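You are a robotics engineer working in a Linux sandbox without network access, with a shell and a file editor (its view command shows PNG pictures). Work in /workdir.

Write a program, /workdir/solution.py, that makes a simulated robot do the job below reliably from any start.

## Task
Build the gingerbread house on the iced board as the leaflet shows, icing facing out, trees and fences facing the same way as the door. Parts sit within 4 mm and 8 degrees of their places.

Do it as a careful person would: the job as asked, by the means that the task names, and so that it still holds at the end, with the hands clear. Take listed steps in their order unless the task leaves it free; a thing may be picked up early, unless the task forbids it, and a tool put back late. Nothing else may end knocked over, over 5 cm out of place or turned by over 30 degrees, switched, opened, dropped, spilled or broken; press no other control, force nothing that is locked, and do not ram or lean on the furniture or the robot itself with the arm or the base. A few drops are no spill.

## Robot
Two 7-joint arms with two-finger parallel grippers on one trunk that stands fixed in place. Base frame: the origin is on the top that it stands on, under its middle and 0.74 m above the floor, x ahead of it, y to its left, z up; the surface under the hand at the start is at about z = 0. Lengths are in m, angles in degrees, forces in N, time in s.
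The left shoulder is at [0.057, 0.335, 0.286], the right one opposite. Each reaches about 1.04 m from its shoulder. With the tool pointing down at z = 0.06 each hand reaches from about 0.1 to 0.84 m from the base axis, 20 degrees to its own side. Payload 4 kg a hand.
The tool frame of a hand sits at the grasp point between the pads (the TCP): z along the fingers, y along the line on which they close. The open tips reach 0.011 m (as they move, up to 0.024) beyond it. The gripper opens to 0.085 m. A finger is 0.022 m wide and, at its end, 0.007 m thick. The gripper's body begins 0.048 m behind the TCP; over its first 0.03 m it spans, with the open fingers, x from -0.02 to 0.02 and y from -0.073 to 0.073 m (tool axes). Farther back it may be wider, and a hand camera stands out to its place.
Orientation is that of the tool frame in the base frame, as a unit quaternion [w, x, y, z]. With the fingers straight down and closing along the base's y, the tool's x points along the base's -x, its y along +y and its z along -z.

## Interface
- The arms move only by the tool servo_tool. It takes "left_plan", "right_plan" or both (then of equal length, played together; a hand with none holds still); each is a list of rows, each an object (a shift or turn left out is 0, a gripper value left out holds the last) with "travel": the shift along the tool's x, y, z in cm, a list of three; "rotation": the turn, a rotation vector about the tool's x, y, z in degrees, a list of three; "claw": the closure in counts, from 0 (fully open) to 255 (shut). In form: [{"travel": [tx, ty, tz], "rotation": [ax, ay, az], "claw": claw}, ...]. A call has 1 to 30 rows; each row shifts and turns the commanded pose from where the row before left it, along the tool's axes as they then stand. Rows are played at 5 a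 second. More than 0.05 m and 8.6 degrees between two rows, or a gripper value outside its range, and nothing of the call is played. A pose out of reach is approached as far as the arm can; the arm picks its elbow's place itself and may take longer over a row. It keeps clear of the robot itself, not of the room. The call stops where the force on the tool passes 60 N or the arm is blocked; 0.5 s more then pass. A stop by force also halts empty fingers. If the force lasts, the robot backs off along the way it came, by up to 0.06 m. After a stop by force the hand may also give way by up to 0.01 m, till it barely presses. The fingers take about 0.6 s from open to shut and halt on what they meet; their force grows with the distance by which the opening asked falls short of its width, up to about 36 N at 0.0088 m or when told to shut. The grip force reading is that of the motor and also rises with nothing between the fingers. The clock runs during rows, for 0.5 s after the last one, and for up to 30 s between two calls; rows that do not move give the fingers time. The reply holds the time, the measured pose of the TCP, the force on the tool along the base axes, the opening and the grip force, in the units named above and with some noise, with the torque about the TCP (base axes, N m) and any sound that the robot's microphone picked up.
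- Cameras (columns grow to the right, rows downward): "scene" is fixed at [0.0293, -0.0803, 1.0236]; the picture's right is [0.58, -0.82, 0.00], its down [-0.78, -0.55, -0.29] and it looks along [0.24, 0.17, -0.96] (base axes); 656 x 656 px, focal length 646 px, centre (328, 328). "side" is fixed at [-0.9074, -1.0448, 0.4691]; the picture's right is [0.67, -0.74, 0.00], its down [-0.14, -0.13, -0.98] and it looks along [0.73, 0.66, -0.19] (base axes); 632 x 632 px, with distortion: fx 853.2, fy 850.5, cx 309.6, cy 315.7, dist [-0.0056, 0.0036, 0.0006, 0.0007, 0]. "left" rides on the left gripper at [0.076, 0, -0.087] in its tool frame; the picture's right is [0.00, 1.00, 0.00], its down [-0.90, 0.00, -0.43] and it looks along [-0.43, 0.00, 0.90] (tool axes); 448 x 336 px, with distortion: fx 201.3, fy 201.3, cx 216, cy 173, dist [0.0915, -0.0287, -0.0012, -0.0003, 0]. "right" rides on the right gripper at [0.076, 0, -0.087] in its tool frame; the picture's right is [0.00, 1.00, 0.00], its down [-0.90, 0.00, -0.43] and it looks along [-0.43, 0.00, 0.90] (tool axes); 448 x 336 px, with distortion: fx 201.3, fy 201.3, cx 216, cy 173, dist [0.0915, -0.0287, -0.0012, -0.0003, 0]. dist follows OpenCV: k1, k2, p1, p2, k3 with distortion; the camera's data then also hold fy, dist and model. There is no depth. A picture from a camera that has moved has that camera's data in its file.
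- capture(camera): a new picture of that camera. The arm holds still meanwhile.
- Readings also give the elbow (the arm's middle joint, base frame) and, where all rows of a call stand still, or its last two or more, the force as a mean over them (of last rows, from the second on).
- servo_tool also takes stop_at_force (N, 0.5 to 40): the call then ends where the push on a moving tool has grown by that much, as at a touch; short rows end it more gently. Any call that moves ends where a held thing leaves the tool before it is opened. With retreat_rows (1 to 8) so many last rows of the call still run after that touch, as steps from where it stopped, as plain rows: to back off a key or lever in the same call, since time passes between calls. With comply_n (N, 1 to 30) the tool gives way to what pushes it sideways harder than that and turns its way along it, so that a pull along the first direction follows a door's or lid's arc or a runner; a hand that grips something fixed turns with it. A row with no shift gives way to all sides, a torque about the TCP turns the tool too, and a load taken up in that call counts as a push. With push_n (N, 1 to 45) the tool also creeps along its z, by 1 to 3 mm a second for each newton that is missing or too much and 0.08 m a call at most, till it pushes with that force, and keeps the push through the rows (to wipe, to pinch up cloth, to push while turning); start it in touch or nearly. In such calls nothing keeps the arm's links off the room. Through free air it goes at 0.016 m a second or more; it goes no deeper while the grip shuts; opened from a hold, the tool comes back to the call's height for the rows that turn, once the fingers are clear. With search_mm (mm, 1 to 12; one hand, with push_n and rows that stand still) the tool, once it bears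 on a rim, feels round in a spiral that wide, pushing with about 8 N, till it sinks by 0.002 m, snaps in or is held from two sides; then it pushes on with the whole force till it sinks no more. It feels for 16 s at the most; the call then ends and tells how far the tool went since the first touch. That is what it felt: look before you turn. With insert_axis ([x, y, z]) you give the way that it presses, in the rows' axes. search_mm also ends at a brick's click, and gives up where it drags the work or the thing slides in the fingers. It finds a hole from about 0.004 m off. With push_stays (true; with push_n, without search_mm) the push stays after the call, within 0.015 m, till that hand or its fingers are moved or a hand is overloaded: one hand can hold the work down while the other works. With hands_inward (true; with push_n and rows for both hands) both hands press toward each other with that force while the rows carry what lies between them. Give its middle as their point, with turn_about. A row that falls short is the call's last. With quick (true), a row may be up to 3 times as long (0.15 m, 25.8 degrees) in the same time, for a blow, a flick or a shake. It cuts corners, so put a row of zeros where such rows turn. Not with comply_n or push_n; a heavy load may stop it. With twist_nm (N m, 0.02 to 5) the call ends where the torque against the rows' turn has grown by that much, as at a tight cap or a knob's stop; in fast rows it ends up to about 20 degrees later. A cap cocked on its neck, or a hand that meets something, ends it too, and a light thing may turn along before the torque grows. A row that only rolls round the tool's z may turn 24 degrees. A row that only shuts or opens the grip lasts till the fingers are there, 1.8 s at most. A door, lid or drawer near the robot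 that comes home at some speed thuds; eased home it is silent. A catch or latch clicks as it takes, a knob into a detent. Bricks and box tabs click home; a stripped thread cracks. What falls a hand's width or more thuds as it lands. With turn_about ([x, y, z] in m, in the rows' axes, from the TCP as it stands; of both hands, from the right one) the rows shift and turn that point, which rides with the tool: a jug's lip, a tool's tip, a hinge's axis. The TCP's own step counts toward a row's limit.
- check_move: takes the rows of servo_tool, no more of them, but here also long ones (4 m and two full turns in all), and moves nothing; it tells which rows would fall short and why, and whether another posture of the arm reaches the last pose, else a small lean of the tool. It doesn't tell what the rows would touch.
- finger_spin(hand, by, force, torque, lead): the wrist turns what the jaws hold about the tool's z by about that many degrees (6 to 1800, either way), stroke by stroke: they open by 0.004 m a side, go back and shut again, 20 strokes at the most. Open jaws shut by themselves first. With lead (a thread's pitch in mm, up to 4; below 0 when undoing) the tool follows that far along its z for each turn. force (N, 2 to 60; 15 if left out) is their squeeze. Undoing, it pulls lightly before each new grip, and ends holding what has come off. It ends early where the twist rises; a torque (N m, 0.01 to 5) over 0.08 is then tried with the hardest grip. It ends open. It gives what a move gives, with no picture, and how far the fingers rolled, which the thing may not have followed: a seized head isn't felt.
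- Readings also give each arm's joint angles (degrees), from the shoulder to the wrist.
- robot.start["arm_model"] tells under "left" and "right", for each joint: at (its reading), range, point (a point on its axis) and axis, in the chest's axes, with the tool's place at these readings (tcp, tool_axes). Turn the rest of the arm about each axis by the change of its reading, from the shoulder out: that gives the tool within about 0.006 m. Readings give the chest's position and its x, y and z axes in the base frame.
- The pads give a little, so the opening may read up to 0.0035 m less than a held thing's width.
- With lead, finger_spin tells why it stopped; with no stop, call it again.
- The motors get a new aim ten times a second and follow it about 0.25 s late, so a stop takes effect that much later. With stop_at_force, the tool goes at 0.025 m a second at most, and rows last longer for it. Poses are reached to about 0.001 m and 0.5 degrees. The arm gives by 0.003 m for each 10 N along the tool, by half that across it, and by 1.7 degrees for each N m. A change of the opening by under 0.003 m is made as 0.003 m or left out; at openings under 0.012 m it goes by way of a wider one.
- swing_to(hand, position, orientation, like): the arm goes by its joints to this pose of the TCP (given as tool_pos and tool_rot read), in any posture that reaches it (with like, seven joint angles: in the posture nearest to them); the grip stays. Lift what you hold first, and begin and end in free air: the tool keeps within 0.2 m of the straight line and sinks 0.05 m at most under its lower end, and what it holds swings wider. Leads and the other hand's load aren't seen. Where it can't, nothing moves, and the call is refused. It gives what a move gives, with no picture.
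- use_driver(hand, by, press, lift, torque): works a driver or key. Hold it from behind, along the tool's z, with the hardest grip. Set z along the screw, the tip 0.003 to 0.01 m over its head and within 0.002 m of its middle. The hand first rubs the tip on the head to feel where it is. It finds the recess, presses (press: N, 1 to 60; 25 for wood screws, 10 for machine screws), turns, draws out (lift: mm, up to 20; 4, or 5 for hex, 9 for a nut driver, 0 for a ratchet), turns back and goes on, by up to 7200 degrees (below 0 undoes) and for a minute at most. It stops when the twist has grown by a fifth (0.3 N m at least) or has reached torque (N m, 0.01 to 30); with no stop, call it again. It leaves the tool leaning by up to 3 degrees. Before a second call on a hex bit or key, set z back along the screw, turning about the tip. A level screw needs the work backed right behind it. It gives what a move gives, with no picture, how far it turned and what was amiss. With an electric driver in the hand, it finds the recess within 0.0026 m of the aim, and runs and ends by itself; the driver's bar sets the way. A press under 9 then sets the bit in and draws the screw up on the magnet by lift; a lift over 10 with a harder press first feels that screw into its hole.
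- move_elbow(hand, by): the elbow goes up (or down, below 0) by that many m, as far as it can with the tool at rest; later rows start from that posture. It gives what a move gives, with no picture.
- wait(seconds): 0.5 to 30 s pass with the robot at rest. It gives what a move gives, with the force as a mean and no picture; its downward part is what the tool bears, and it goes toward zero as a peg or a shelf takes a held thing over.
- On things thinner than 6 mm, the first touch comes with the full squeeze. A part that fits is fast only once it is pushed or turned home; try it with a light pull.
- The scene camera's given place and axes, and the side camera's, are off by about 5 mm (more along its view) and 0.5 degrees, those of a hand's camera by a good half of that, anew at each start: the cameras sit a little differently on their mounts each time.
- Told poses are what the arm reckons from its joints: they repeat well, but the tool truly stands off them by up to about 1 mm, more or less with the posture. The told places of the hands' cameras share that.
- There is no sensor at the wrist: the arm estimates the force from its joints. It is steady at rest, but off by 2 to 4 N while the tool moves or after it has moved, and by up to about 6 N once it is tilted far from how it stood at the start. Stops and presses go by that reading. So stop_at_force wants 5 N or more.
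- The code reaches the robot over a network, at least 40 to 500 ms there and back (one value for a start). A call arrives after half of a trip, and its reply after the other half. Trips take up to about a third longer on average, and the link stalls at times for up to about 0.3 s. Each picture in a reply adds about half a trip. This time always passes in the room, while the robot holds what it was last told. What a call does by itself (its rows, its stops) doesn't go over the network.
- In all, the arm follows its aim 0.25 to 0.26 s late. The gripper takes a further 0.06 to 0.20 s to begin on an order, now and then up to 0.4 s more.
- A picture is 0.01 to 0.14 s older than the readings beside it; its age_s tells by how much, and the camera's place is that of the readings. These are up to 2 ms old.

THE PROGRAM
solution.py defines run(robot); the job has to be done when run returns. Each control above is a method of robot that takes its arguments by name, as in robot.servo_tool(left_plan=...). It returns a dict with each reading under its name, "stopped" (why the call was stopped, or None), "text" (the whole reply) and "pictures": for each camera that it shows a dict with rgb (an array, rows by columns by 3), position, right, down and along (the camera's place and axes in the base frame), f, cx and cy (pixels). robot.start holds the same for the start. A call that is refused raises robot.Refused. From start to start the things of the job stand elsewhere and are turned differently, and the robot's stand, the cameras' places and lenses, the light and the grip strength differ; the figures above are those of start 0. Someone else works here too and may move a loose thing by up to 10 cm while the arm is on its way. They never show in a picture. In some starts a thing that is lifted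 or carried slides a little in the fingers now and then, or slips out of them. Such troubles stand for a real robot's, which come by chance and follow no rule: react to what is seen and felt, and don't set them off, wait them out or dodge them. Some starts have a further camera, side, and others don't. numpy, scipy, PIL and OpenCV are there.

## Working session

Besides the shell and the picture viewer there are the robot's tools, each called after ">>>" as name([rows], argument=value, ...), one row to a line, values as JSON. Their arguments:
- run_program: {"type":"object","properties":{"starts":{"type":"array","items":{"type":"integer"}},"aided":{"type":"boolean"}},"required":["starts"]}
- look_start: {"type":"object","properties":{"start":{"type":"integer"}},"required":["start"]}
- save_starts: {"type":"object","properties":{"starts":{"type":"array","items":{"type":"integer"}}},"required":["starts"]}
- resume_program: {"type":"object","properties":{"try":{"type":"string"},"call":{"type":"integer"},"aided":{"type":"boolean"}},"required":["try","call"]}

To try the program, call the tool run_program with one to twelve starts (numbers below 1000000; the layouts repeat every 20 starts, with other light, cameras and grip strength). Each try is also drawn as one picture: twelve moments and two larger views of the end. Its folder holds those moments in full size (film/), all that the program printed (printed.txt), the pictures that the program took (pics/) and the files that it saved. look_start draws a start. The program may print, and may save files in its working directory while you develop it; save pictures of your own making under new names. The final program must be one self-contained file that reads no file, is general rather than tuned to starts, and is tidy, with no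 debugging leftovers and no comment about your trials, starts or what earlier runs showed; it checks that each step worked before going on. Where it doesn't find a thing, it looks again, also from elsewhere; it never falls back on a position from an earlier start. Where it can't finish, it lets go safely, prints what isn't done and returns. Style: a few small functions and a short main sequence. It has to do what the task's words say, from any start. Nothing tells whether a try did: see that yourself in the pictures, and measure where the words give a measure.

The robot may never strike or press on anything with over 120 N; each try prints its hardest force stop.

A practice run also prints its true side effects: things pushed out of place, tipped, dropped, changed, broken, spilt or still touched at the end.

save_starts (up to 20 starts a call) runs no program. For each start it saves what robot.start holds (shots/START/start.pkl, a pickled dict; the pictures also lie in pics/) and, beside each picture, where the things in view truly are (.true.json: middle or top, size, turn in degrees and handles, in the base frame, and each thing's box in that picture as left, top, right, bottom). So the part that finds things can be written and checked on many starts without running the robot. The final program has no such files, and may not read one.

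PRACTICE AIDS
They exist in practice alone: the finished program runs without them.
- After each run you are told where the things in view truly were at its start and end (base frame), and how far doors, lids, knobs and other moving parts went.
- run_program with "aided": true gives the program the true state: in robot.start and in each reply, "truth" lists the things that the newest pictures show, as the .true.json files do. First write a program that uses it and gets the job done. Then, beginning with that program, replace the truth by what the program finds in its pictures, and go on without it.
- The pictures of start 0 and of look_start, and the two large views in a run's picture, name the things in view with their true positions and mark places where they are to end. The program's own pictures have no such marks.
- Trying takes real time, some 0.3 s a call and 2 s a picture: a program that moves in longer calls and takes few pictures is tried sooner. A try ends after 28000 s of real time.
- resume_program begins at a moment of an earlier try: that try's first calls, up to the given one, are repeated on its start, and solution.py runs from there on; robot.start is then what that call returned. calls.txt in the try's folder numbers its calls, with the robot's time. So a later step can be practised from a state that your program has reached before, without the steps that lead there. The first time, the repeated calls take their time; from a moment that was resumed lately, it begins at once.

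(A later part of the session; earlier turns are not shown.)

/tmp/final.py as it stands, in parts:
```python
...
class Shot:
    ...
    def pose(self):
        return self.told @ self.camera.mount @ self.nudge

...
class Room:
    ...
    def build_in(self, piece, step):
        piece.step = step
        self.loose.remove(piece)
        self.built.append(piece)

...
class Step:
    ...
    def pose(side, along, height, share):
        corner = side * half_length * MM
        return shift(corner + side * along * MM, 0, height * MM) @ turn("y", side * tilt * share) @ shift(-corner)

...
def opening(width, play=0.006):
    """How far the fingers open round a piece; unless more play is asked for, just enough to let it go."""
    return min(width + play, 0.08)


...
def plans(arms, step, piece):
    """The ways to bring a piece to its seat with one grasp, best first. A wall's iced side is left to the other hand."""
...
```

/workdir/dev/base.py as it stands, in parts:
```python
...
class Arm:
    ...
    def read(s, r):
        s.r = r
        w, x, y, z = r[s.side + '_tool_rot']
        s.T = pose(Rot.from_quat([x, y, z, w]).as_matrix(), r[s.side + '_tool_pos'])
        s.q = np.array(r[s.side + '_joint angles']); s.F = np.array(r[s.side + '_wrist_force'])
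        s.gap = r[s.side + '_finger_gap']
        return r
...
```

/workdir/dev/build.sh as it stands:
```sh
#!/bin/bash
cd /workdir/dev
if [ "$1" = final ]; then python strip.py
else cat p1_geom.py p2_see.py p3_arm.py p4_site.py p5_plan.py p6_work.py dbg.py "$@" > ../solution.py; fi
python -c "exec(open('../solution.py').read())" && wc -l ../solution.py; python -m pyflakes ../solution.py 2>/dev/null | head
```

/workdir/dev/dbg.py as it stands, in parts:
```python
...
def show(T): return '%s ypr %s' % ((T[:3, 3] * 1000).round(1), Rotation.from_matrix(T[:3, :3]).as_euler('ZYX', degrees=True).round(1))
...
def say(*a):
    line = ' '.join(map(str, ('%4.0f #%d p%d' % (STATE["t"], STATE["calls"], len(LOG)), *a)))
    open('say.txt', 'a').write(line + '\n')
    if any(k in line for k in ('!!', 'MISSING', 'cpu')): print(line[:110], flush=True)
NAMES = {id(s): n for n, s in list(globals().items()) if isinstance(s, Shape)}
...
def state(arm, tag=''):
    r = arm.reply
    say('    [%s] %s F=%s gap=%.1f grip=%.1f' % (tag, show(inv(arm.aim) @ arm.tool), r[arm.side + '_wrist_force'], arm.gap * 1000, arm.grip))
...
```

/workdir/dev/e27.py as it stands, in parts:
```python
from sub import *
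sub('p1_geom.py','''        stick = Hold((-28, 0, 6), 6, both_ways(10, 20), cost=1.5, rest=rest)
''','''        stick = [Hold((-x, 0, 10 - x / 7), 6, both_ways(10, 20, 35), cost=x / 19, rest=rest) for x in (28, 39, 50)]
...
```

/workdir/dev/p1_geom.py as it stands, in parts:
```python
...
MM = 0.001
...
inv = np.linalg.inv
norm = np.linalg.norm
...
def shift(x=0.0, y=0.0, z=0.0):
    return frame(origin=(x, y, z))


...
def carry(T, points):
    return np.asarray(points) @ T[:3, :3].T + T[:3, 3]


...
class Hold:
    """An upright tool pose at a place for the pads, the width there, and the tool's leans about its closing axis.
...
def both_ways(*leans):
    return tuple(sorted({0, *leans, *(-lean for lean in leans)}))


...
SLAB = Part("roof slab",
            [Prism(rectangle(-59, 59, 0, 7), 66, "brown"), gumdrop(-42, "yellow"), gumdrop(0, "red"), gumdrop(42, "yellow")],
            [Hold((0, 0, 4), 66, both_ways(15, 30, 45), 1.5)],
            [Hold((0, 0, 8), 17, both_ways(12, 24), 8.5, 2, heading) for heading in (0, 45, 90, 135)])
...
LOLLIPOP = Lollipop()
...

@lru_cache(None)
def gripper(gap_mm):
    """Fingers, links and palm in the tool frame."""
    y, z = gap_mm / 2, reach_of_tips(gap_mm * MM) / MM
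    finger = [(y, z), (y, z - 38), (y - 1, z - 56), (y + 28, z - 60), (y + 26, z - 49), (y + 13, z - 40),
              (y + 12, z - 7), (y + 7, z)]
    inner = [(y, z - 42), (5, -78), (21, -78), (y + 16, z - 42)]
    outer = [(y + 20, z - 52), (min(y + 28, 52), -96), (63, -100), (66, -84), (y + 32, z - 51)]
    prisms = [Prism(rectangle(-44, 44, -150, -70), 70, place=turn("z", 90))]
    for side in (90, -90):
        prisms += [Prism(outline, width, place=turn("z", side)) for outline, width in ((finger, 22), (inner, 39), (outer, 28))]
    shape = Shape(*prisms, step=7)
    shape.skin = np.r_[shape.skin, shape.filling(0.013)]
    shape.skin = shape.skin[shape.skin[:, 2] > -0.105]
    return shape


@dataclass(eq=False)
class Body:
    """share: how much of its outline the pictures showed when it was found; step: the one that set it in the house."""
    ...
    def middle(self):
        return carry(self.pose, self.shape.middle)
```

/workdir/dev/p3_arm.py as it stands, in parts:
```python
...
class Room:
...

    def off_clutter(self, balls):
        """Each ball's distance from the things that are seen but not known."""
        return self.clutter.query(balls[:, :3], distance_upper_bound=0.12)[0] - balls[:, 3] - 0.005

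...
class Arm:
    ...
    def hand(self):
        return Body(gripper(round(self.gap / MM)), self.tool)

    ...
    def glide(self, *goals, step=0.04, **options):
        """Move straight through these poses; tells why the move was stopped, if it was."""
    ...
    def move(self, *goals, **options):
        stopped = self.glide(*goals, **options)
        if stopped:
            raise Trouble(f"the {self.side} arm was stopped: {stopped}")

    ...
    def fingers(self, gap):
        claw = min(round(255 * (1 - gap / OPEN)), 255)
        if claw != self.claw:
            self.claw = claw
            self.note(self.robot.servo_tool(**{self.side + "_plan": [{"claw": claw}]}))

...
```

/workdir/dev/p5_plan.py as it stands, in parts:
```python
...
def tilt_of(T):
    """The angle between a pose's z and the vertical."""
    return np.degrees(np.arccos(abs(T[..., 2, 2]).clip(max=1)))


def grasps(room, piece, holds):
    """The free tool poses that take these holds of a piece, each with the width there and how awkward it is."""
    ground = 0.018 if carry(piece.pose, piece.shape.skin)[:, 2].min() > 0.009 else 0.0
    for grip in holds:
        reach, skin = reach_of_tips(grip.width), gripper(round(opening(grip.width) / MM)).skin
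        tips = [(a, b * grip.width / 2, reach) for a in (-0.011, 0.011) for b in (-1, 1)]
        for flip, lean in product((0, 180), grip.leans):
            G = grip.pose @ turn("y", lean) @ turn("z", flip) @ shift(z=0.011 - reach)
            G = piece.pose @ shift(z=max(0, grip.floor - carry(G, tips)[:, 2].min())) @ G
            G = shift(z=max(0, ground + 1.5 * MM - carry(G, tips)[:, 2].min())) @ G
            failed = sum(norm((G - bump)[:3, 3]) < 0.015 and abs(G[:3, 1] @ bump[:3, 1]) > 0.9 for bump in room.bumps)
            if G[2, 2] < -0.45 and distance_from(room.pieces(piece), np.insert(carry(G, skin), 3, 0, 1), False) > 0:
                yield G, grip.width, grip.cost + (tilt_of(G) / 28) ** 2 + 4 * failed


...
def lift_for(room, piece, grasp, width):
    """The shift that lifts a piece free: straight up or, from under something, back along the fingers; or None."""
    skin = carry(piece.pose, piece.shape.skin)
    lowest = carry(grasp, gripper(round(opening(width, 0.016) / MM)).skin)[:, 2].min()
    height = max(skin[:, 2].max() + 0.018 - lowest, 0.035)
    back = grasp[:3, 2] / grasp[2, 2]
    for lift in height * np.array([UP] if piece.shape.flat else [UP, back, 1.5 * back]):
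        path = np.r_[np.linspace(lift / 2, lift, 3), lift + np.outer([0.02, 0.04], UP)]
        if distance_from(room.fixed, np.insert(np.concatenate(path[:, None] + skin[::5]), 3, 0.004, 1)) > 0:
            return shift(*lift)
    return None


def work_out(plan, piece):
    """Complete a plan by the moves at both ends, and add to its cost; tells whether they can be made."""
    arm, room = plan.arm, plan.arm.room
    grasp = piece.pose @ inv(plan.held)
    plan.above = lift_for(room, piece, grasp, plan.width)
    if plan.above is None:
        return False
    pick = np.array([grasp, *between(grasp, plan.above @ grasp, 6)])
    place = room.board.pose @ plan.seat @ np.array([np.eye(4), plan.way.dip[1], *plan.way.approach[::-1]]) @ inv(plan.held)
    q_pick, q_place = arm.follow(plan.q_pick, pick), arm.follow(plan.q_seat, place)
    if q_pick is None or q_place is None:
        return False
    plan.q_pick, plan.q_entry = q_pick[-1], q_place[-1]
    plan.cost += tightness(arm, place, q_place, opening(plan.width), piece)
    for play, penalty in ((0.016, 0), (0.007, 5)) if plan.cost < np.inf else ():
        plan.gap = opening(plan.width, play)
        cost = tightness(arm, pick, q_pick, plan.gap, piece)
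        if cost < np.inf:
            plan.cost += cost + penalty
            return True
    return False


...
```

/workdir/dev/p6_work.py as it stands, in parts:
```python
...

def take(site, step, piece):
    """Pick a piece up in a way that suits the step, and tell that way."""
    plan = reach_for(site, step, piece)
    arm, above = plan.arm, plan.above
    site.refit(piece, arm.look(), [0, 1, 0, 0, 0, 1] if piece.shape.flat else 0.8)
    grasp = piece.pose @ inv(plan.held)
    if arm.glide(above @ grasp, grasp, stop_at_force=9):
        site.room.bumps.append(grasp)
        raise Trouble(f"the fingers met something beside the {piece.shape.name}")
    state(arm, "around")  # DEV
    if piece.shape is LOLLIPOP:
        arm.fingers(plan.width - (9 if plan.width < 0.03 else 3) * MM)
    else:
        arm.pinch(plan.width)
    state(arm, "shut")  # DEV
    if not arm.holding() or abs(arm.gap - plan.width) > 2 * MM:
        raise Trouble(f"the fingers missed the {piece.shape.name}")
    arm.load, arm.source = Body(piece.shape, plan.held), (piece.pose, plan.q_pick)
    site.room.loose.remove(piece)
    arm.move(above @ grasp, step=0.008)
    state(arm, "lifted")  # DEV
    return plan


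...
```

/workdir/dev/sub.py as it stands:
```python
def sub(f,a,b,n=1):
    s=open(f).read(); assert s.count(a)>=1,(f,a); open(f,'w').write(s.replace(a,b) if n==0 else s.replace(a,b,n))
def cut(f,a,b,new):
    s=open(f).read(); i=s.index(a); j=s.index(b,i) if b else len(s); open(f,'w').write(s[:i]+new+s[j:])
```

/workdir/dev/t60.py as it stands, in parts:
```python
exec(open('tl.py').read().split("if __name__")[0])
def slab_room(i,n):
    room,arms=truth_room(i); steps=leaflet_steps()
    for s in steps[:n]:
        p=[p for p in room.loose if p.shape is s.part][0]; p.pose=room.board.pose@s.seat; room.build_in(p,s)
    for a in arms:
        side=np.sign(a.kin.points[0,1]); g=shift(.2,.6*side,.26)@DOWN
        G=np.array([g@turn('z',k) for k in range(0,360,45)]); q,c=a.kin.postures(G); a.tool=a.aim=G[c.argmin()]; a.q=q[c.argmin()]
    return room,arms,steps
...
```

View /workdir/v/a.png

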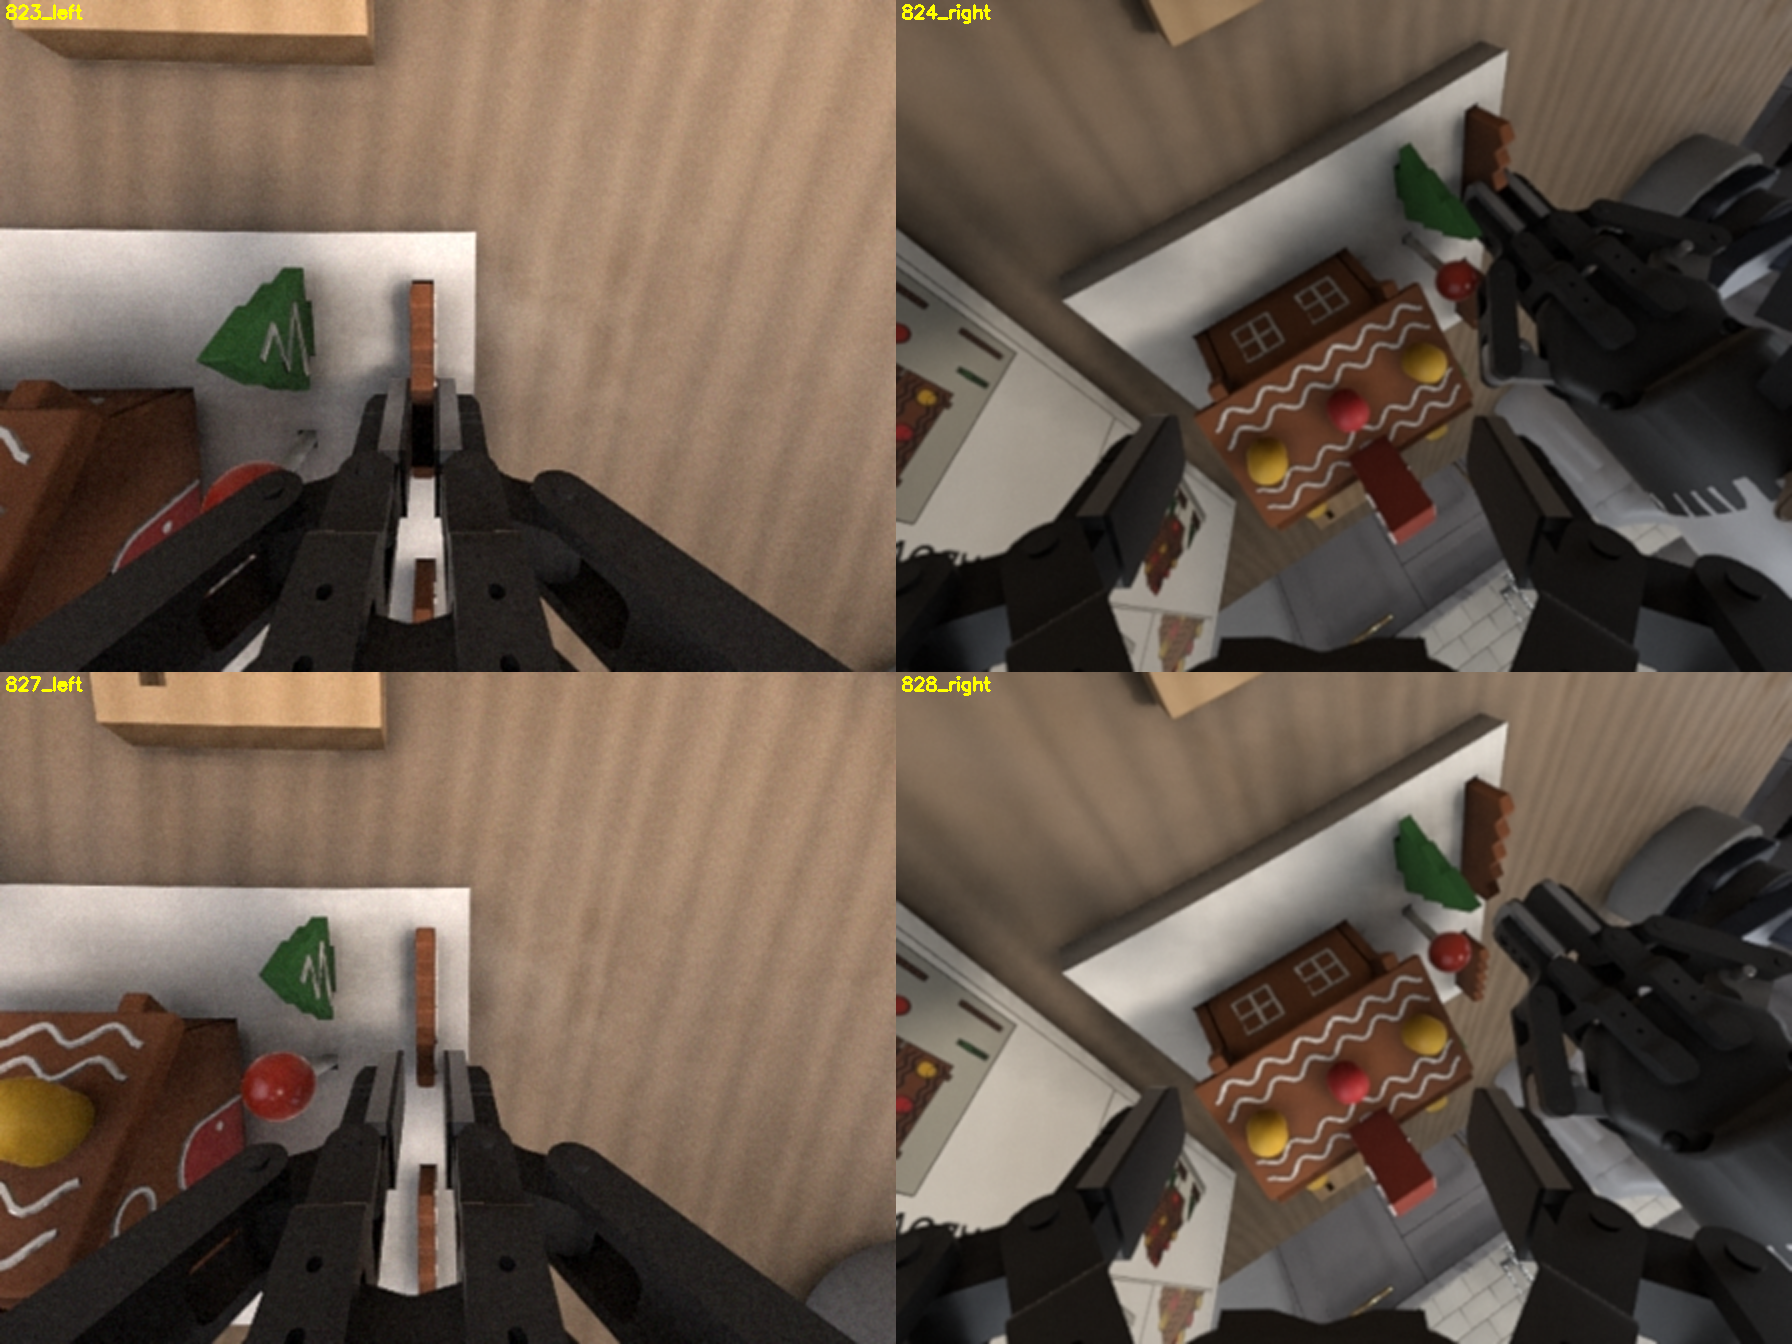

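```bash
cd /workdir/dev; mkdir -p old/070; cp p?_*.py old/070/; cat > t63.py <<'E'
exec(open('t60.py').read().split('\nif __name__')[0])
import inspect
if sys.argv[1]=='new':
    src=open('p1_geom.py').read(); i=src.index('@lru_cache(None)\ndef gripper'); j=src.index('@dataclass(eq=False)\nclass Body')
    exec(src[i:j].replace('(y + 26, z - 49), (y + 13, z - 40)','(y + 30, z - 47), (y + 13, z - 22)'))
for i in range(20):
    room,arms,steps=slab_room(i,0); out=[]
    for s in steps:
        seat=(room.board.pose@s.seat)[:3,3]
        p=min((p for p in room.loose if p.shape is s.part and p.door==s.door),key=lambda p:norm(p.middle-seat))
        pl=next(plans(arms,s,p),None)
        if pl is None: out.append('NONE')
        else:
            G=inv(pl.held)
            out.append('%s%.1f%s'%(pl.arm.side[0],pl.cost,'N'*bool(pl.gap<opening(pl.width,.016)-1e-4))+('(%.0f)'%((pl.seat@G)[0,3]*1000) if s.name=='right fence' else ''))
        p.pose=room.board.pose@s.seat; room.build_in(p,s)
    print(i,' '.join(out),flush=True)
E
(python t63.py old > /tmp/a.txt 2>&1 & python t63.py new > /tmp/b.txt 2>&1; wait); paste -d'\n' /tmp/a.txt /tmp/b.txt
```

```text
Still running in the background as job /tmp/bash_jobs.1000/27e9e42e8561 (pid 11015).
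```

```bash
paste -d'\n' /tmp/a.txt /tmp/b.txt
```

```text
0 l0.3 l0.9 r1.1 l1.2 r3.1 r5.6 r1.0 r1.7 l2.6 r4.9 l2.7 l3.2(50)
0 l0.3 l0.9 r1.1 l1.2 r3.1 r5.6 r1.0 r2.2 l2.9 r4.9 l2.7 l3.6(52)
1 l0.2 l1.2 r1.2 l1.7 r2.3 r7.5 r1.5 l2.2 l6.4 NONE l4.2 l6.0(36)
1 l0.2 l1.2 r1.2 l1.7 r2.3 r7.5 r1.5 l2.7 l6.4 NONE l4.2 l8.7(60)
2 l0.2 l1.4 r1.2 l2.0 r2.3 r5.9 l0.9 l2.3 l6.0 NONE l3.5 l5.1(36)
2 l0.2 l1.4 r1.2 l2.0 r2.3 r5.9 l0.9 l2.8 l6.0 NONE l3.6 l6.1(60)
3 l0.2 l0.9 r0.7 l1.2 r2.6 r4.8 l0.5 r1.8 r2.6 r5.6 l2.5 l3.6(50)
3 l0.2 l0.9 r0.7 l1.2 r2.6 r4.8 l0.5 r2.3 r3.0 r5.6 l2.6 l4.0(50)
4 l0.3 l1.2 r0.4 l1.8 r2.5 r5.3 l2.4 r1.9 r2.5 NONE l2.6 l4.0(50)
4 l0.3 l1.2 r0.4 l1.8 r2.5 r5.3 l2.4 r2.4 r3.0 NONE l2.7 l4.4(50)
5 l0.2 l0.9 r0.5 l1.1 r2.5 r4.7 l0.4 l2.0 l2.5 r4.5 l2.5 l3.6(50)
5 l0.2 l0.9 r0.5 l1.1 r2.5 r4.7 l0.4 l2.5 l2.8 r4.5 l2.6 l4.0(50)
6 l0.2 l0.9 r0.6 l1.2 r2.6 l9.0 l0.5 r1.8 r2.3 r5.9 l2.3 l3.4(50)
6 l0.2 l0.9 r0.6 l1.2 r2.6 l9.0 l0.5 r2.3 r2.8 r5.9 l2.4 l3.8(50)
7 r0.3 l1.1 r0.5 l1.9 r3.7 l6.5 l1.9 r1.7 l2.1 r5.2 l2.7 l3.2(50)
7 r0.3 l1.1 r0.5 l1.9 r3.7 l6.5 l1.9 r2.3 l2.6 r5.2 l2.7 l3.6(50)
8 l0.2 l1.0 r0.5 l1.1 l2.9 r4.4 r1.6 r1.9 r3.1 NONE r3.7 r4.9(50)
8 l0.2 l1.0 r0.5 l1.1 l2.9 r4.4 r1.6 r2.4 r3.5 NONE r3.8 r5.3(50)
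9 l0.2 l1.0 r0.5 l1.0 r2.3 r4.9 l0.7 r1.7 r2.7 r5.7 r2.9 r4.1(50)
9 l0.2 l1.0 r0.5 l1.0 r2.3 r4.9 l0.7 r2.3 r3.2 r5.7 r3.0 r4.5(50)
10 l0.2 l0.9 r0.6 l1.2 r3.8 r5.2 r0.8 r1.7 l2.2 r11.4 l2.4 l3.0(50)
10 l0.2 l0.9 r0.6 l1.2 r3.8 r5.2 r0.8 r2.3 l2.6 r11.4 l2.4 l3.4(50)
11 l0.3 l0.9 r0.8 l1.2 l3.7 l5.6 l1.7 r2.0 l2.2 r5.1 l2.8 l3.3(50)
11 l0.3 l0.9 r0.8 l1.2 l3.7 l5.6 l1.7 r2.5 l2.6 r5.1 l2.8 l3.7(50)
12 l0.9 l0.8 r1.5 l1.7 l3.8 l6.8 l0.8 r1.8 l1.8 NONE r3.1 l3.5(42)
12 l0.9 l0.8 r1.5 l1.7 l3.8 l6.8 l0.8 r2.3 l2.3 NONE r3.2 l4.0(52)
13 l0.3 l0.9 r0.5 l1.2 r2.4 r4.8 l2.8 r1.8 r2.8 NONE r3.0 r4.0(50)
13 l0.3 l0.9 r0.5 l1.2 r2.4 r4.8 l2.8 r2.3 r3.1 NONE r3.1 r4.4(50)
14 l0.3 l1.0 r0.7 l1.6 r3.7 l6.3 r0.5 r1.8 l2.5 NONE l3.0 l3.5(50)
14 l0.3 l1.0 r0.7 l1.6 r3.7 l6.3 r0.5 r2.4 l2.8 NONE l3.0 l3.9(50)
15 l0.2 l1.1 r0.5 l1.7 r2.2 r4.4 l2.4 l2.1 r3.5 l7.2 l3.1 l4.9(36)
15 l0.2 l1.1 r0.5 l1.7 r2.2 r4.4 l2.4 l2.5 r4.0 l7.3 l3.2 l5.7(60)
16 l0.2 l0.9 r0.5 l1.2 r2.5 r4.9 l0.8 r1.8 r2.3 l5.3 r2.4 r3.5(50)
16 l0.2 l0.9 r0.5 l1.2 r2.5 r4.9 l0.8 r2.2 r2.7 l5.3 r2.5 r3.8(50)
```

```bash
cd /workdir/dev; paste -d'\n' /tmp/a.txt /tmp/b.txt | tail -6; python - <<'E'
from sub import *
sub('p1_geom.py','(y + 26, z - 49), (y + 13, z - 40)','(y + 30, z - 47), (y + 13, z - 22)')
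sub('p1_geom.py','[Hold((0, 0, 4), 66, both_ways(15, 30, 45), 1.5)]','[Hold((0, 0, 4), 66, both_ways(15, 30, 45), 2.2)]')
sub('p1_geom.py','''        return carry(self.pose, self.shape.middle)
''','''        return carry(self.pose, self.shape.middle)

    @property
    def bottom(self):
        return carry(self.pose, self.shape.skin)[:, 2].min()
''')
sub('p3_arm.py','''    def off_clutter(self, balls):''','''    def bumps_near(self, grasp):
        return sum(norm((grasp - bump)[:3, 3]) < 0.015 and abs(grasp[:3, 1] @ bump[:3, 1]) > 0.9 for bump in self.bumps)

    def off_clutter(self, balls):''')
sub('p5_plan.py','ground = 0.018 if carry(piece.pose, piece.shape.skin)[:, 2].min() > 0.009 else 0.0','ground = 0.018 if piece.bottom > 0.009 else 0.0')
cut('p5_plan.py','            failed = sum(','            if G[2, 2]','')
sub('p5_plan.py','+ 4 * failed','+ 4 * room.bumps_near(G)')
sub('p5_plan.py','''    for play, penalty in ((0.016, 0), (0.007, 5)) if plan.cost < np.inf else ():''','''    plays = [(0.007, 0)] if room.bumps_near(grasp) else [(0.016, 0), (0.007, 5)]
    for play, penalty in plays if plan.cost < np.inf else ():''')
sub('p5_plan.py','lowest = carry(grasp, gripper(round(opening(width, 0.016) / MM)).skin)[:, 2].min()','lowest = Body(gripper(round(opening(width, 0.016) / MM)), grasp).bottom')
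sub('p6_work.py','''def take(site, step, piece):''','''def feel_ground(plan, piece):
    """Correct a lying slab's height by touching down beside it, as finger tips that rub on the ground shut with a jerk."""
    arm = plan.arm
    arm.fingers(plan.width + 5 * MM)
    if arm.glide(shift(z=-7 * MM) @ arm.aim, step=MM, stop_at_force=6):
        say("  FELT %.1f" % ((arm.hand().bottom - piece.bottom) / MM), "piece z %.1f" % (piece.bottom / MM), show(arm.tool))  # DEV
        piece.pose = shift(z=arm.hand().bottom - piece.bottom) @ piece.pose
    arm.move(piece.pose @ inv(plan.held))
    state(arm, "felt")  # DEV


def take(site, step, piece):''')
sub('p6_work.py','''    if piece.shape is LOLLIPOP:
        arm.fingers(plan.width - (9''','''    if piece.shape is SLAB and plan.width > 0.03 and tilt_of(piece.pose) < 5:
        feel_ground(plan, piece)
    if piece.shape is LOLLIPOP:
        arm.fingers(plan.width - (9''')
sub('p6_work.py','arm.move(above @ grasp, step=0.008)','arm.move(above @ arm.aim, step=0.008)')
sub('dbg.py',"('!!', 'MISSING', 'cpu')","('!!', 'MISSING', 'cpu', 'FELT')")
E
grep -n "bottom\|bumps" p?_*.py; ./build.sh
```

```text
16 l0.2 l0.9 r0.5 l1.2 r2.5 r4.9 l0.8 r1.8 r2.3 l5.3 r2.4 r3.5(50)
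16 l0.2 l0.9 r0.5 l1.2 r2.5 r4.9 l0.8 r2.2 r2.7 l5.3 r2.5 r3.8(50)
17 l1.0 l0.4 l1.0 r1.8 r3.1 r4.3 r0.9 l2.6 r3.3 NONE l3.0 l4.1(50)
17 l1.0 l0.4 l1.0 r1.8 r3.1 r4.3 r0.9 l3.1 l3.7 NONE l3.1 l4.5(50)
18 l0.2 l1.0 r0.5 l1.1 l2.5 r4.7 l3.0 r1.8 r2.9 r5.3 r3.1 r4.3(50)
18 l0.2 l1.0 r0.5 l1.1 l2.5 r4.7 l3.0 r2.4 r3.4 r5.3 r3.2 r4.6(50)
p1_geom.py:357:    def bottom(self):
p3_arm.py:126:    """Where everything is known to stand, and the grasps at which a hand met something (bumps).
p3_arm.py:132:        self.post, self.loose, self.built, self.bumps = Body(POST, np.eye(4)), [], [], []
p3_arm.py:163:    def bumps_near(self, grasp):
p3_arm.py:164:        return sum(norm((grasp - bump)[:3, 3]) < 0.015 and abs(grasp[:3, 1] @ bump[:3, 1]) > 0.9 for bump in self.bumps)
p5_plan.py:88:    ground = 0.018 if piece.bottom > 0.009 else 0.0
p5_plan.py:97:                yield G, grip.width, grip.cost + (tilt_of(G) / 28) ** 2 + 4 * room.bumps_near(G)
p5_plan.py:118:    lowest = Body(gripper(round(opening(width, 0.016) / MM)), grasp).bottom
p5_plan.py:142:    plays = [(0.007, 0)] if room.bumps_near(grasp) else [(0.016, 0), (0.007, 5)]
p6_work.py:37:        say("  FELT %.1f" % ((arm.hand().bottom - piece.bottom) / MM), "piece z %.1f" % (piece.bottom / MM), show(arm.tool))  # DEV
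p6_work.py:38:        piece.pose = shift(z=arm.hand().bottom - piece.bottom) @ piece.pose
p6_work.py:50:        site.room.bumps.append(grasp)
2070 ../solution.py
```

```bash
cd /workdir/dev; diff <(cat old/070/p?_*.py) <(cat p?_*.py); ./build.sh; df -h /workdir | tail -1; pgrep -af "t63" | head
```

```text
309c309
<             [Hold((0, 0, 4), 66, both_ways(15, 30, 45), 1.5)],
---
>             [Hold((0, 0, 4), 66, both_ways(15, 30, 45), 2.2)],
331c331
<     finger = [(y, z), (y, z - 38), (y - 1, z - 56), (y + 28, z - 60), (y + 26, z - 49), (y + 13, z - 40),
---
>     finger = [(y, z), (y, z - 38), (y - 1, z - 56), (y + 28, z - 60), (y + 30, z - 47), (y + 13, z - 22),
355a356,359
>     @property
>     def bottom(self):
>         return carry(self.pose, self.shape.skin)[:, 2].min()
> 
867a872,874
>     def bumps_near(self, grasp):
>         return sum(norm((grasp - bump)[:3, 3]) < 0.015 and abs(grasp[:3, 1] @ bump[:3, 1]) > 0.9 for bump in self.bumps)
> 
1484c1491
<     ground = 0.018 if carry(piece.pose, piece.shape.skin)[:, 2].min() > 0.009 else 0.0
---
>     ground = 0.018 if piece.bottom > 0.009 else 0.0
1492d1498
<             failed = sum(norm((G - bump)[:3, 3]) < 0.015 and abs(G[:3, 1] @ bump[:3, 1]) > 0.9 for bump in room.bumps)
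1494c1500
<                 yield G, grip.width, grip.cost + (tilt_of(G) / 28) ** 2 + 4 * failed
---
>                 yield G, grip.width, grip.cost + (tilt_of(G) / 28) ** 2 + 4 * room.bumps_near(G)
1515c1521
<     lowest = carry(grasp, gripper(round(opening(width, 0.016) / MM)).skin)[:, 2].min()
---
>     lowest = Body(gripper(round(opening(width, 0.016) / MM)), grasp).bottom
1539c1545,1546
<     for play, penalty in ((0.016, 0), (0.007, 5)) if plan.cost < np.inf else ():
---
>     plays = [(0.007, 0)] if room.bumps_near(grasp) else [(0.016, 0), (0.007, 5)]
>     for play, penalty in plays if plan.cost < np.inf else ():
1675a1683,1693
> def feel_ground(plan, piece):
>     """Correct a lying slab's height by touching down beside it, as finger tips that rub on the ground shut with a jerk."""
>     arm = plan.arm
>     arm.fingers(plan.width + 5 * MM)
>     if arm.glide(shift(z=-7 * MM) @ arm.aim, step=MM, stop_at_force=6):
>         say("  FELT %.1f" % ((arm.hand().bottom - piece.bottom) / MM), "piece z %.1f" % (piece.bottom / MM), show(arm.tool))  # DEV
>         piece.pose = shift(z=arm.hand().bottom - piece.bottom) @ piece.pose
>     arm.move(piece.pose @ inv(plan.held))
>     state(arm, "felt")  # DEV
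> 
> 
1685a1704,1705
>     if piece.shape is SLAB and plan.width > 0.03 and tilt_of(piece.pose) < 5:
>         feel_ground(plan, piece)
1695c1715
<     arm.move(above @ grasp, step=0.008)
---
>     arm.move(above @ arm.aim, step=0.008)
2070 ../solution.py
/dev/vda        252G   12G   70G  14% /
```

>>> run_program(starts=[157,155,121,141,137,138])

```text
start 157: the program ran to its end; ended at 1313 s after 713 calls; force stops 0; side effects: none; picture: runs/070_start157/film.png
truly, at the start (base frame, m): iced board middle [0.361, -0.039, 0.009], turned 90.0 degrees; door gable middle [0.436, 0.171, 0.059], turned -95.0 degrees; window gable middle [0.447, 0.311, 0.059], turned -95.0 degrees; gingerbread wall middle [0.387, 0.316, 0.038], turned -95.0 degrees; biscuit tree middle [0.336, -0.202, 0.041], turned -87.0 degrees; biscuit fence middle [0.278, -0.233, 0.025], turned -87.0 degrees; gingerbread wall middle [0.376, 0.176, 0.038], turned -95.0 degrees; biscuit tree middle [0.34, -0.278, 0.041], turned -87.0 degrees; biscuit fence middle [0.283, -0.333, 0.025], turned -87.0 degrees; red lollipop middle [0.186, -0.069, 0.008], turned -96.0 degrees; roof slab middle [0.252, 0.349, 0.012], turned -40.0 degrees; roof slab middle [0.145, 0.097, 0.012], turned 172.0 degrees; biscuit chimney middle [0.423, -0.343, 0.019], turned 70.0 degrees; biscuit rack middle [0.412, 0.244, 0.009], turned -95.0 degrees; gingerbread leaflet middle [0.599, 0.007, 0.133], turned -87.0 degrees; biscuit rack middle [0.31, -0.282, 0.009], turned -87.0 degrees
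truly, at the end (base frame, m): iced board middle [0.361, -0.039, 0.009], turned 90.0 degrees; door gable middle [0.371, -0.04, 0.059], turned 89.0 degrees; window gable middle [0.281, -0.039, 0.059], turned -91.0 degrees; gingerbread wall middle [0.327, 0.003, 0.038], turned 180.0 degrees; biscuit tree middle [0.412, -0.106, 0.041], turned 90.0 degrees; biscuit fence middle [0.455, -0.093, 0.025], turned 90.0 degrees; gingerbread wall middle [0.325, -0.081, 0.038], turned 0.0 degrees; biscuit tree middle [0.414, 0.026, 0.041], turned 90.0 degrees; biscuit fence middle [0.455, 0.011, 0.025], turned 90.0 degrees; red lollipop middle [0.413, -0.014, 0.04], turned -135.0 degrees; roof slab middle [0.326, -0.005, 0.098], turned -91.0 degrees; roof slab middle [0.326, -0.074, 0.098], turned 89.0 degrees; biscuit chimney middle [0.326, -0.039, 0.128], turned 89.0 degrees; piston rod middle [0.275, -0.54, 0.05], turned -90.0 degrees; star disc middle [0.275, -0.468, 0.033], turned -90.0 degrees; parts holder middle [0.275, -0.5, 0.016], turned -90.0 degrees
 468 #257 p71   !! right stopped in row 5 (right hand): the force on the tool changed by as much as was asked;
 468 #257 p71   FELT 2.4 piece z -0.2 [146.7  98.3  19.2] ypr [  82.6   15.  -179.8]
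 570 #323 p81   !! right stopped in row 6 (right hand): the force on the tool changed by as much as was asked;
 570 #323 p81   FELT 2.1 piece z 0.1 [252.  348.5  19.4] ypr [  49.9  -15.1 -179.9]
1313 #713 p168 cpu 424
The house is built.

start 155: the program ran to its end; ended at 1437 s after 713 calls; force stops 0; side effects: none; picture: runs/070_start155/film.png
truly, at the start (base frame, m): iced board middle [0.336, -0.081, 0.009], turned -84.0 degrees; door gable middle [0.413, 0.135, 0.059], turned -88.0 degrees; window gable middle [0.408, 0.275, 0.059], turned -88.0 degrees; gingerbread wall middle [0.348, 0.273, 0.038], turned -88.0 degrees; biscuit tree middle [0.363, -0.258, 0.041], turned -86.0 degrees; biscuit fence middle [0.305, -0.29, 0.025], turned -86.0 degrees; gingerbread wall middle [0.353, 0.133, 0.038], turned -88.0 degrees; biscuit tree middle [0.368, -0.333, 0.041], turned -86.0 degrees; biscuit fence middle [0.312, -0.39, 0.025], turned -86.0 degrees; red lollipop middle [0.406, -0.283, 0.008], turned -153.0 degrees; roof slab middle [0.17, 0.221, 0.012], turned -142.0 degrees; roof slab middle [0.149, 0.101, 0.012], turned -95.0 degrees; biscuit chimney middle [0.188, -0.312, 0.019], turned 147.0 degrees; gingerbread leaflet middle [0.579, -0.08, 0.133], turned -90.0 degrees; biscuit rack middle [0.38, 0.204, 0.009], turned -88.0 degrees; biscuit rack middle [0.338, -0.338, 0.009], turned -86.0 degrees
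truly, at the end (base frame, m): iced board middle [0.336, -0.081, 0.009], turned -84.0 degrees; door gable middle [0.326, -0.081, 0.059], turned -85.0 degrees; window gable middle [0.416, -0.073, 0.059], turned 95.0 degrees; gingerbread wall middle [0.375, -0.119, 0.038], turned 6.0 degrees; biscuit tree middle [0.278, -0.02, 0.041], turned -84.0 degrees; biscuit fence middle [0.238, -0.038, 0.025], turned -84.0 degrees; gingerbread wall middle [0.367, -0.036, 0.038], turned -174.0 degrees; biscuit tree middle [0.291, -0.152, 0.041], turned -84.0 degrees; biscuit fence middle [0.248, -0.141, 0.025], turned -84.0 degrees; red lollipop middle [0.287, -0.111, 0.04], turned 133.0 degrees; roof slab middle [0.375, -0.111, 0.098], turned 95.0 degrees; roof slab middle [0.368, -0.043, 0.098], turned -85.0 degrees; biscuit chimney middle [0.371, -0.077, 0.128], turned 95.0 degrees; piston rod middle [0.225, -0.59, 0.05], turned -90.0 degrees; star disc middle [0.225, -0.518, 0.033], turned -90.0 degrees; parts holder middle [0.225, -0.55, 0.016], turned -90.0 degrees
 516 #250 p71   !! right stopped in row 7 (right hand): the force on the tool changed by as much as was asked;
 516 #250 p71   FELT 1.3 piece z 0.2 [149.5 101.6  16.6] ypr [ 174.5   -0.1 -179.9]
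 610 #304 p81   !! right stopped in row 6 (right hand): the force on the tool changed by as much as was asked;
 610 #304 p81   FELT 1.5 piece z 0.2 [170.4 222.5  16.8] ypr [ -51.8   -0.2 -179.9]
 989 #514 p125   !! right stopped in row 2 (right hand): the force on the tool changed by as much as was asked
lollipop: the fingers met something beside the lollipop
1437 #713 p179 cpu 279
The house is built.

start 121: the program ran to its end; ended at 1450 s after 824 calls; force stops 0; side effects: none; picture: runs/070_start121/film.png
truly, at the start (base frame, m): iced board middle [0.239, -0.138, 0.009], turned -88.0 degrees; door gable middle [0.371, 0.052, 0.059], turned -94.0 degrees; window gable middle [0.381, 0.192, 0.059], turned -94.0 degrees; gingerbread wall middle [0.321, 0.196, 0.038], turned -94.0 degrees; biscuit tree middle [0.289, -0.318, 0.041], turned -85.0 degrees; biscuit fence middle [0.232, -0.352, 0.025], turned -85.0 degrees; gingerbread wall middle [0.311, 0.056, 0.038], turned -94.0 degrees; biscuit tree middle [0.296, -0.394, 0.041], turned -85.0 degrees; biscuit fence middle [0.241, -0.451, 0.025], turned -85.0 degrees; red lollipop middle [0.393, -0.328, 0.008], turned -69.0 degrees; roof slab middle [0.056, 0.182, 0.012], turned -15.0 degrees; roof slab middle [0.184, 0.031, 0.012], turned -77.0 degrees; biscuit chimney middle [0.404, -0.4, 0.019], turned -86.0 degrees; gingerbread leaflet middle [0.529, -0.13, 0.133], turned -90.0 degrees; chilled dough log middle [0.315, -0.55, 0.04], turned -90.0 degrees; press leaflet middle [0.529, -0.77, 0.133], turned -90.0 degrees
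truly, at the end (base frame, m): iced board middle [0.237, -0.137, 0.009], turned -88.0 degrees; door gable middle [0.228, -0.137, 0.059], turned -88.0 degrees; window gable middle [0.318, -0.135, 0.059], turned 91.0 degrees; gingerbread wall middle [0.274, -0.177, 0.038], turned 2.0 degrees; biscuit tree middle [0.184, -0.073, 0.041], turned -88.0 degrees; biscuit fence middle [0.142, -0.087, 0.025], turned -88.0 degrees; gingerbread wall middle [0.271, -0.095, 0.038], turned -178.0 degrees; biscuit tree middle [0.187, -0.204, 0.041], turned -88.0 degrees; biscuit fence middle [0.145, -0.191, 0.025], turned -88.0 degrees; red lollipop middle [0.186, -0.165, 0.04], turned 60.0 degrees; roof slab middle [0.275, -0.17, 0.098], turned 92.0 degrees; roof slab middle [0.272, -0.102, 0.098], turned -88.0 degrees; biscuit chimney middle [0.273, -0.136, 0.128], turned -88.0 degrees; piston rod middle [0.175, -0.64, 0.05], turned -90.0 degrees; star disc middle [0.175, -0.568, 0.033], turned -90.0 degrees; clear barrel middle [0.315, -0.64, 0.05], turned -90.0 degrees
 504 #257 p71   !! right stopped in row 7 (right hand): the force on the tool changed by as much as was asked;
 504 #257 p71   FELT 0.5 piece z 0.6 [186.8  31.7  18.3] ypr [-167.4  -15.   180. ]
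 604 #326 p81   !! right stopped in row 8 (right hand): the force on the tool changed by as much as was asked;
 604 #326 p81   FELT 0.7 piece z 0.4 [ 56.4 180.8  18.3] ypr [-105.4   14.8  180. ]
1450 #824 p217 cpu 414
The house is built.

start 141: the program ran to its end; ended at 1365 s after 691 calls; force stops 0; side effects: none; picture: runs/070_start141/film.png
truly, at the start (base frame, m): iced board middle [0.239, -0.138, 0.009], turned -88.0 degrees; door gable middle [0.371, 0.052, 0.059], turned -94.0 degrees; window gable middle [0.381, 0.192, 0.059], turned -94.0 degrees; gingerbread wall middle [0.321, 0.196, 0.038], turned -94.0 degrees; biscuit tree middle [0.289, -0.318, 0.041], turned -85.0 degrees; biscuit fence middle [0.232, -0.352, 0.025], turned -85.0 degrees; gingerbread wall middle [0.311, 0.056, 0.038], turned -94.0 degrees; biscuit tree middle [0.296, -0.394, 0.041], turned -85.0 degrees; biscuit fence middle [0.241, -0.451, 0.025], turned -85.0 degrees; red lollipop middle [0.393, -0.328, 0.008], turned -69.0 degrees; roof slab middle [0.056, 0.182, 0.012], turned -15.0 degrees; roof slab middle [0.184, 0.031, 0.012], turned -77.0 degrees; biscuit chimney middle [0.404, -0.4, 0.019], turned -86.0 degrees; gingerbread leaflet middle [0.529, -0.13, 0.133], turned -90.0 degrees; chilled dough log middle [0.315, -0.55, 0.04], turned -90.0 degrees; press leaflet middle [0.529, -0.77, 0.133], turned -90.0 degrees
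truly, at the end (base frame, m): iced board middle [0.239, -0.138, 0.009], turned -88.0 degrees; door gable middle [0.229, -0.138, 0.059], turned -88.0 degrees; window gable middle [0.319, -0.135, 0.059], turned 92.0 degrees; gingerbread wall middle [0.275, -0.178, 0.038], turned 2.0 degrees; biscuit tree middle [0.185, -0.073, 0.041], turned -88.0 degrees; biscuit fence middle [0.143, -0.088, 0.025], turned -88.0 degrees; gingerbread wall middle [0.273, -0.095, 0.038], turned -178.0 degrees; biscuit tree middle [0.189, -0.205, 0.041], turned -88.0 degrees; biscuit fence middle [0.147, -0.192, 0.025], turned -88.0 degrees; red lollipop middle [0.187, -0.165, 0.04], turned 47.0 degrees; roof slab middle [0.276, -0.171, 0.098], turned 91.0 degrees; roof slab middle [0.274, -0.102, 0.098], turned -89.0 degrees; biscuit chimney middle [0.273, -0.136, 0.128], turned -89.0 degrees; piston rod middle [0.175, -0.64, 0.05], turned -90.0 degrees; star disc middle [0.175, -0.568, 0.033], turned -90.0 degrees; clear barrel middle [0.315, -0.64, 0.05], turned -90.0 degrees
 489 #241 p71   !! right stopped in row 8 (right hand): the force on the tool changed by as much as was asked;
 489 #241 p71   FELT 0.4 piece z 0.4 [182.3  31.6  15.9] ypr [  12.7    0.2 -179.9]
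 599 #304 p81   !! right stopped in row 7 (right hand): the force on the tool changed by as much as was asked;
 599 #304 p81   FELT 0.7 piece z 0.3 [ 54.3 180.2  18.2] ypr [-105.7   15.   180. ]
1365 #691 p164 cpu 376
The house is built.

start 137: the program ran to its end; ended at 1368 s after 693 calls; force stops 0; side effects: none; picture: runs/070_start137/film.png
truly, at the start (base frame, m): iced board middle [0.361, -0.039, 0.009], turned 90.0 degrees; door gable middle [0.436, 0.171, 0.059], turned -95.0 degrees; window gable middle [0.447, 0.311, 0.059], turned -95.0 degrees; gingerbread wall middle [0.387, 0.316, 0.038], turned -95.0 degrees; biscuit tree middle [0.336, -0.202, 0.041], turned -87.0 degrees; biscuit fence middle [0.278, -0.233, 0.025], turned -87.0 degrees; gingerbread wall middle [0.376, 0.176, 0.038], turned -95.0 degrees; biscuit tree middle [0.34, -0.278, 0.041], turned -87.0 degrees; biscuit fence middle [0.283, -0.333, 0.025], turned -87.0 degrees; red lollipop middle [0.186, -0.069, 0.008], turned -96.0 degrees; roof slab middle [0.252, 0.349, 0.012], turned -40.0 degrees; roof slab middle [0.145, 0.097, 0.012], turned 172.0 degrees; biscuit chimney middle [0.423, -0.343, 0.019], turned 70.0 degrees; biscuit rack middle [0.412, 0.244, 0.009], turned -95.0 degrees; gingerbread leaflet middle [0.599, 0.007, 0.133], turned -87.0 degrees; biscuit rack middle [0.31, -0.282, 0.009], turned -87.0 degrees
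truly, at the end (base frame, m): iced board middle [0.361, -0.039, 0.009], turned 90.0 degrees; door gable middle [0.371, -0.04, 0.059], turned 90.0 degrees; window gable middle [0.281, -0.038, 0.059], turned -90.0 degrees; gingerbread wall middle [0.325, 0.003, 0.038], turned 180.0 degrees; biscuit tree middle [0.413, -0.105, 0.041], turned 90.0 degrees; biscuit fence middle [0.455, -0.092, 0.025], turned 90.0 degrees; gingerbread wall middle [0.326, -0.081, 0.038], turned 0.0 degrees; biscuit tree middle [0.413, 0.026, 0.041], turned 90.0 degrees; biscuit fence middle [0.455, 0.012, 0.025], turned 90.0 degrees; red lollipop middle [0.413, -0.013, 0.04], turned -134.0 degrees; roof slab middle [0.326, -0.005, 0.098], turned -91.0 degrees; roof slab middle [0.325, -0.073, 0.098], turned 89.0 degrees; biscuit chimney middle [0.325, -0.039, 0.128], turned 89.0 degrees; piston rod middle [0.275, -0.54, 0.05], turned -90.0 degrees; star disc middle [0.275, -0.468, 0.033], turned -90.0 degrees; parts holder middle [0.275, -0.5, 0.016], turned -90.0 degrees
 485 #251 p71   !! right stopped in row 7 (right hand): the force on the tool changed by as much as was asked;
 485 #251 p71   FELT 0.0 piece z 1.4 [145.3  98.6  18.3] ypr [ 82.2  15.  180. ]
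1018 #529 p125   !! left stopped in row 1 (left hand): the force on the tool changed by as much as was asked; 
1097 #562 p131   !! right stopped in row 4 (right hand): the force on the tool changed by as much as was asked
1368 #693 p168 cpu 434
The house is built.

start 138: the program ran to its end; ended at 1195 s after 650 calls; force stops 0; side effects: none; picture: runs/070_start138/film.png
truly, at the start (base frame, m): iced board middle [0.39, -0.131, 0.009], turned -98.0 degrees; door gable middle [0.46, 0.107, 0.059], turned -95.0 degrees; window gable middle [0.472, 0.247, 0.059], turned -95.0 degrees; gingerbread wall middle [0.412, 0.252, 0.038], turned -95.0 degrees; biscuit tree middle [0.448, -0.32, 0.041], turned -90.0 degrees; biscuit fence middle [0.388, -0.348, 0.025], turned -90.0 degrees; gingerbread wall middle [0.4, 0.113, 0.038], turned -95.0 degrees; biscuit tree middle [0.448, -0.396, 0.041], turned -90.0 degrees; biscuit fence middle [0.388, -0.448, 0.025], turned -90.0 degrees; red lollipop middle [0.291, -0.36, 0.008], turned 130.0 degrees; roof slab middle [0.175, 0.224, 0.012], turned 179.0 degrees; roof slab middle [0.158, -0.003, 0.012], turned -127.0 degrees; biscuit chimney middle [0.177, -0.314, 0.019], turned 47.0 degrees; biscuit rack middle [0.436, 0.18, 0.009], turned -95.0 degrees; biscuit rack middle [0.418, -0.398, 0.009], turned -90.0 degrees; gingerbread leaflet middle [0.63, -0.116, 0.133], turned -89.0 degrees
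truly, at the end (base frame, m): iced board middle [0.39, -0.131, 0.009], turned -98.0 degrees; door gable middle [0.38, -0.13, 0.059], turned -98.0 degrees; window gable middle [0.469, -0.143, 0.059], turned 82.0 degrees; gingerbread wall middle [0.419, -0.177, 0.038], turned -8.0 degrees; biscuit tree middle [0.347, -0.058, 0.041], turned -98.0 degrees; biscuit fence middle [0.304, -0.066, 0.025], turned -98.0 degrees; gingerbread wall middle [0.431, -0.095, 0.038], turned 172.0 degrees; biscuit tree middle [0.329, -0.189, 0.041], turned -98.0 degrees; biscuit fence middle [0.289, -0.169, 0.025], turned -98.0 degrees; red lollipop middle [0.335, -0.15, 0.04], turned 37.0 degrees; roof slab middle [0.42, -0.17, 0.098], turned -99.0 degrees; roof slab middle [0.429, -0.102, 0.098], turned -99.0 degrees; biscuit chimney middle [0.424, -0.136, 0.128], turned 81.0 degrees; piston rod middle [0.275, -0.64, 0.05], turned -90.0 degrees; star disc middle [0.275, -0.568, 0.033], turned -90.0 degrees; parts holder middle [0.275, -0.6, 0.016], turned -90.0 degrees
 485 #254 p71   !! left stopped in row 6 (left hand): the force on the tool changed by as much as was asked; t
 485 #254 p71   FELT 0.7 piece z 0.4 [158.8  -3.6  17.9] ypr [ -36.6   15.  -180. ]
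 568 #316 p81   !! right stopped in row 7 (right hand): the force on the tool changed by as much as was asked;
 568 #316 p81   FELT 1.1 piece z 0.1 [174.4 221.7  18.3] ypr [  89.3  -15.  -180. ]
1195 #650 p162 cpu 168
The house is built.
```

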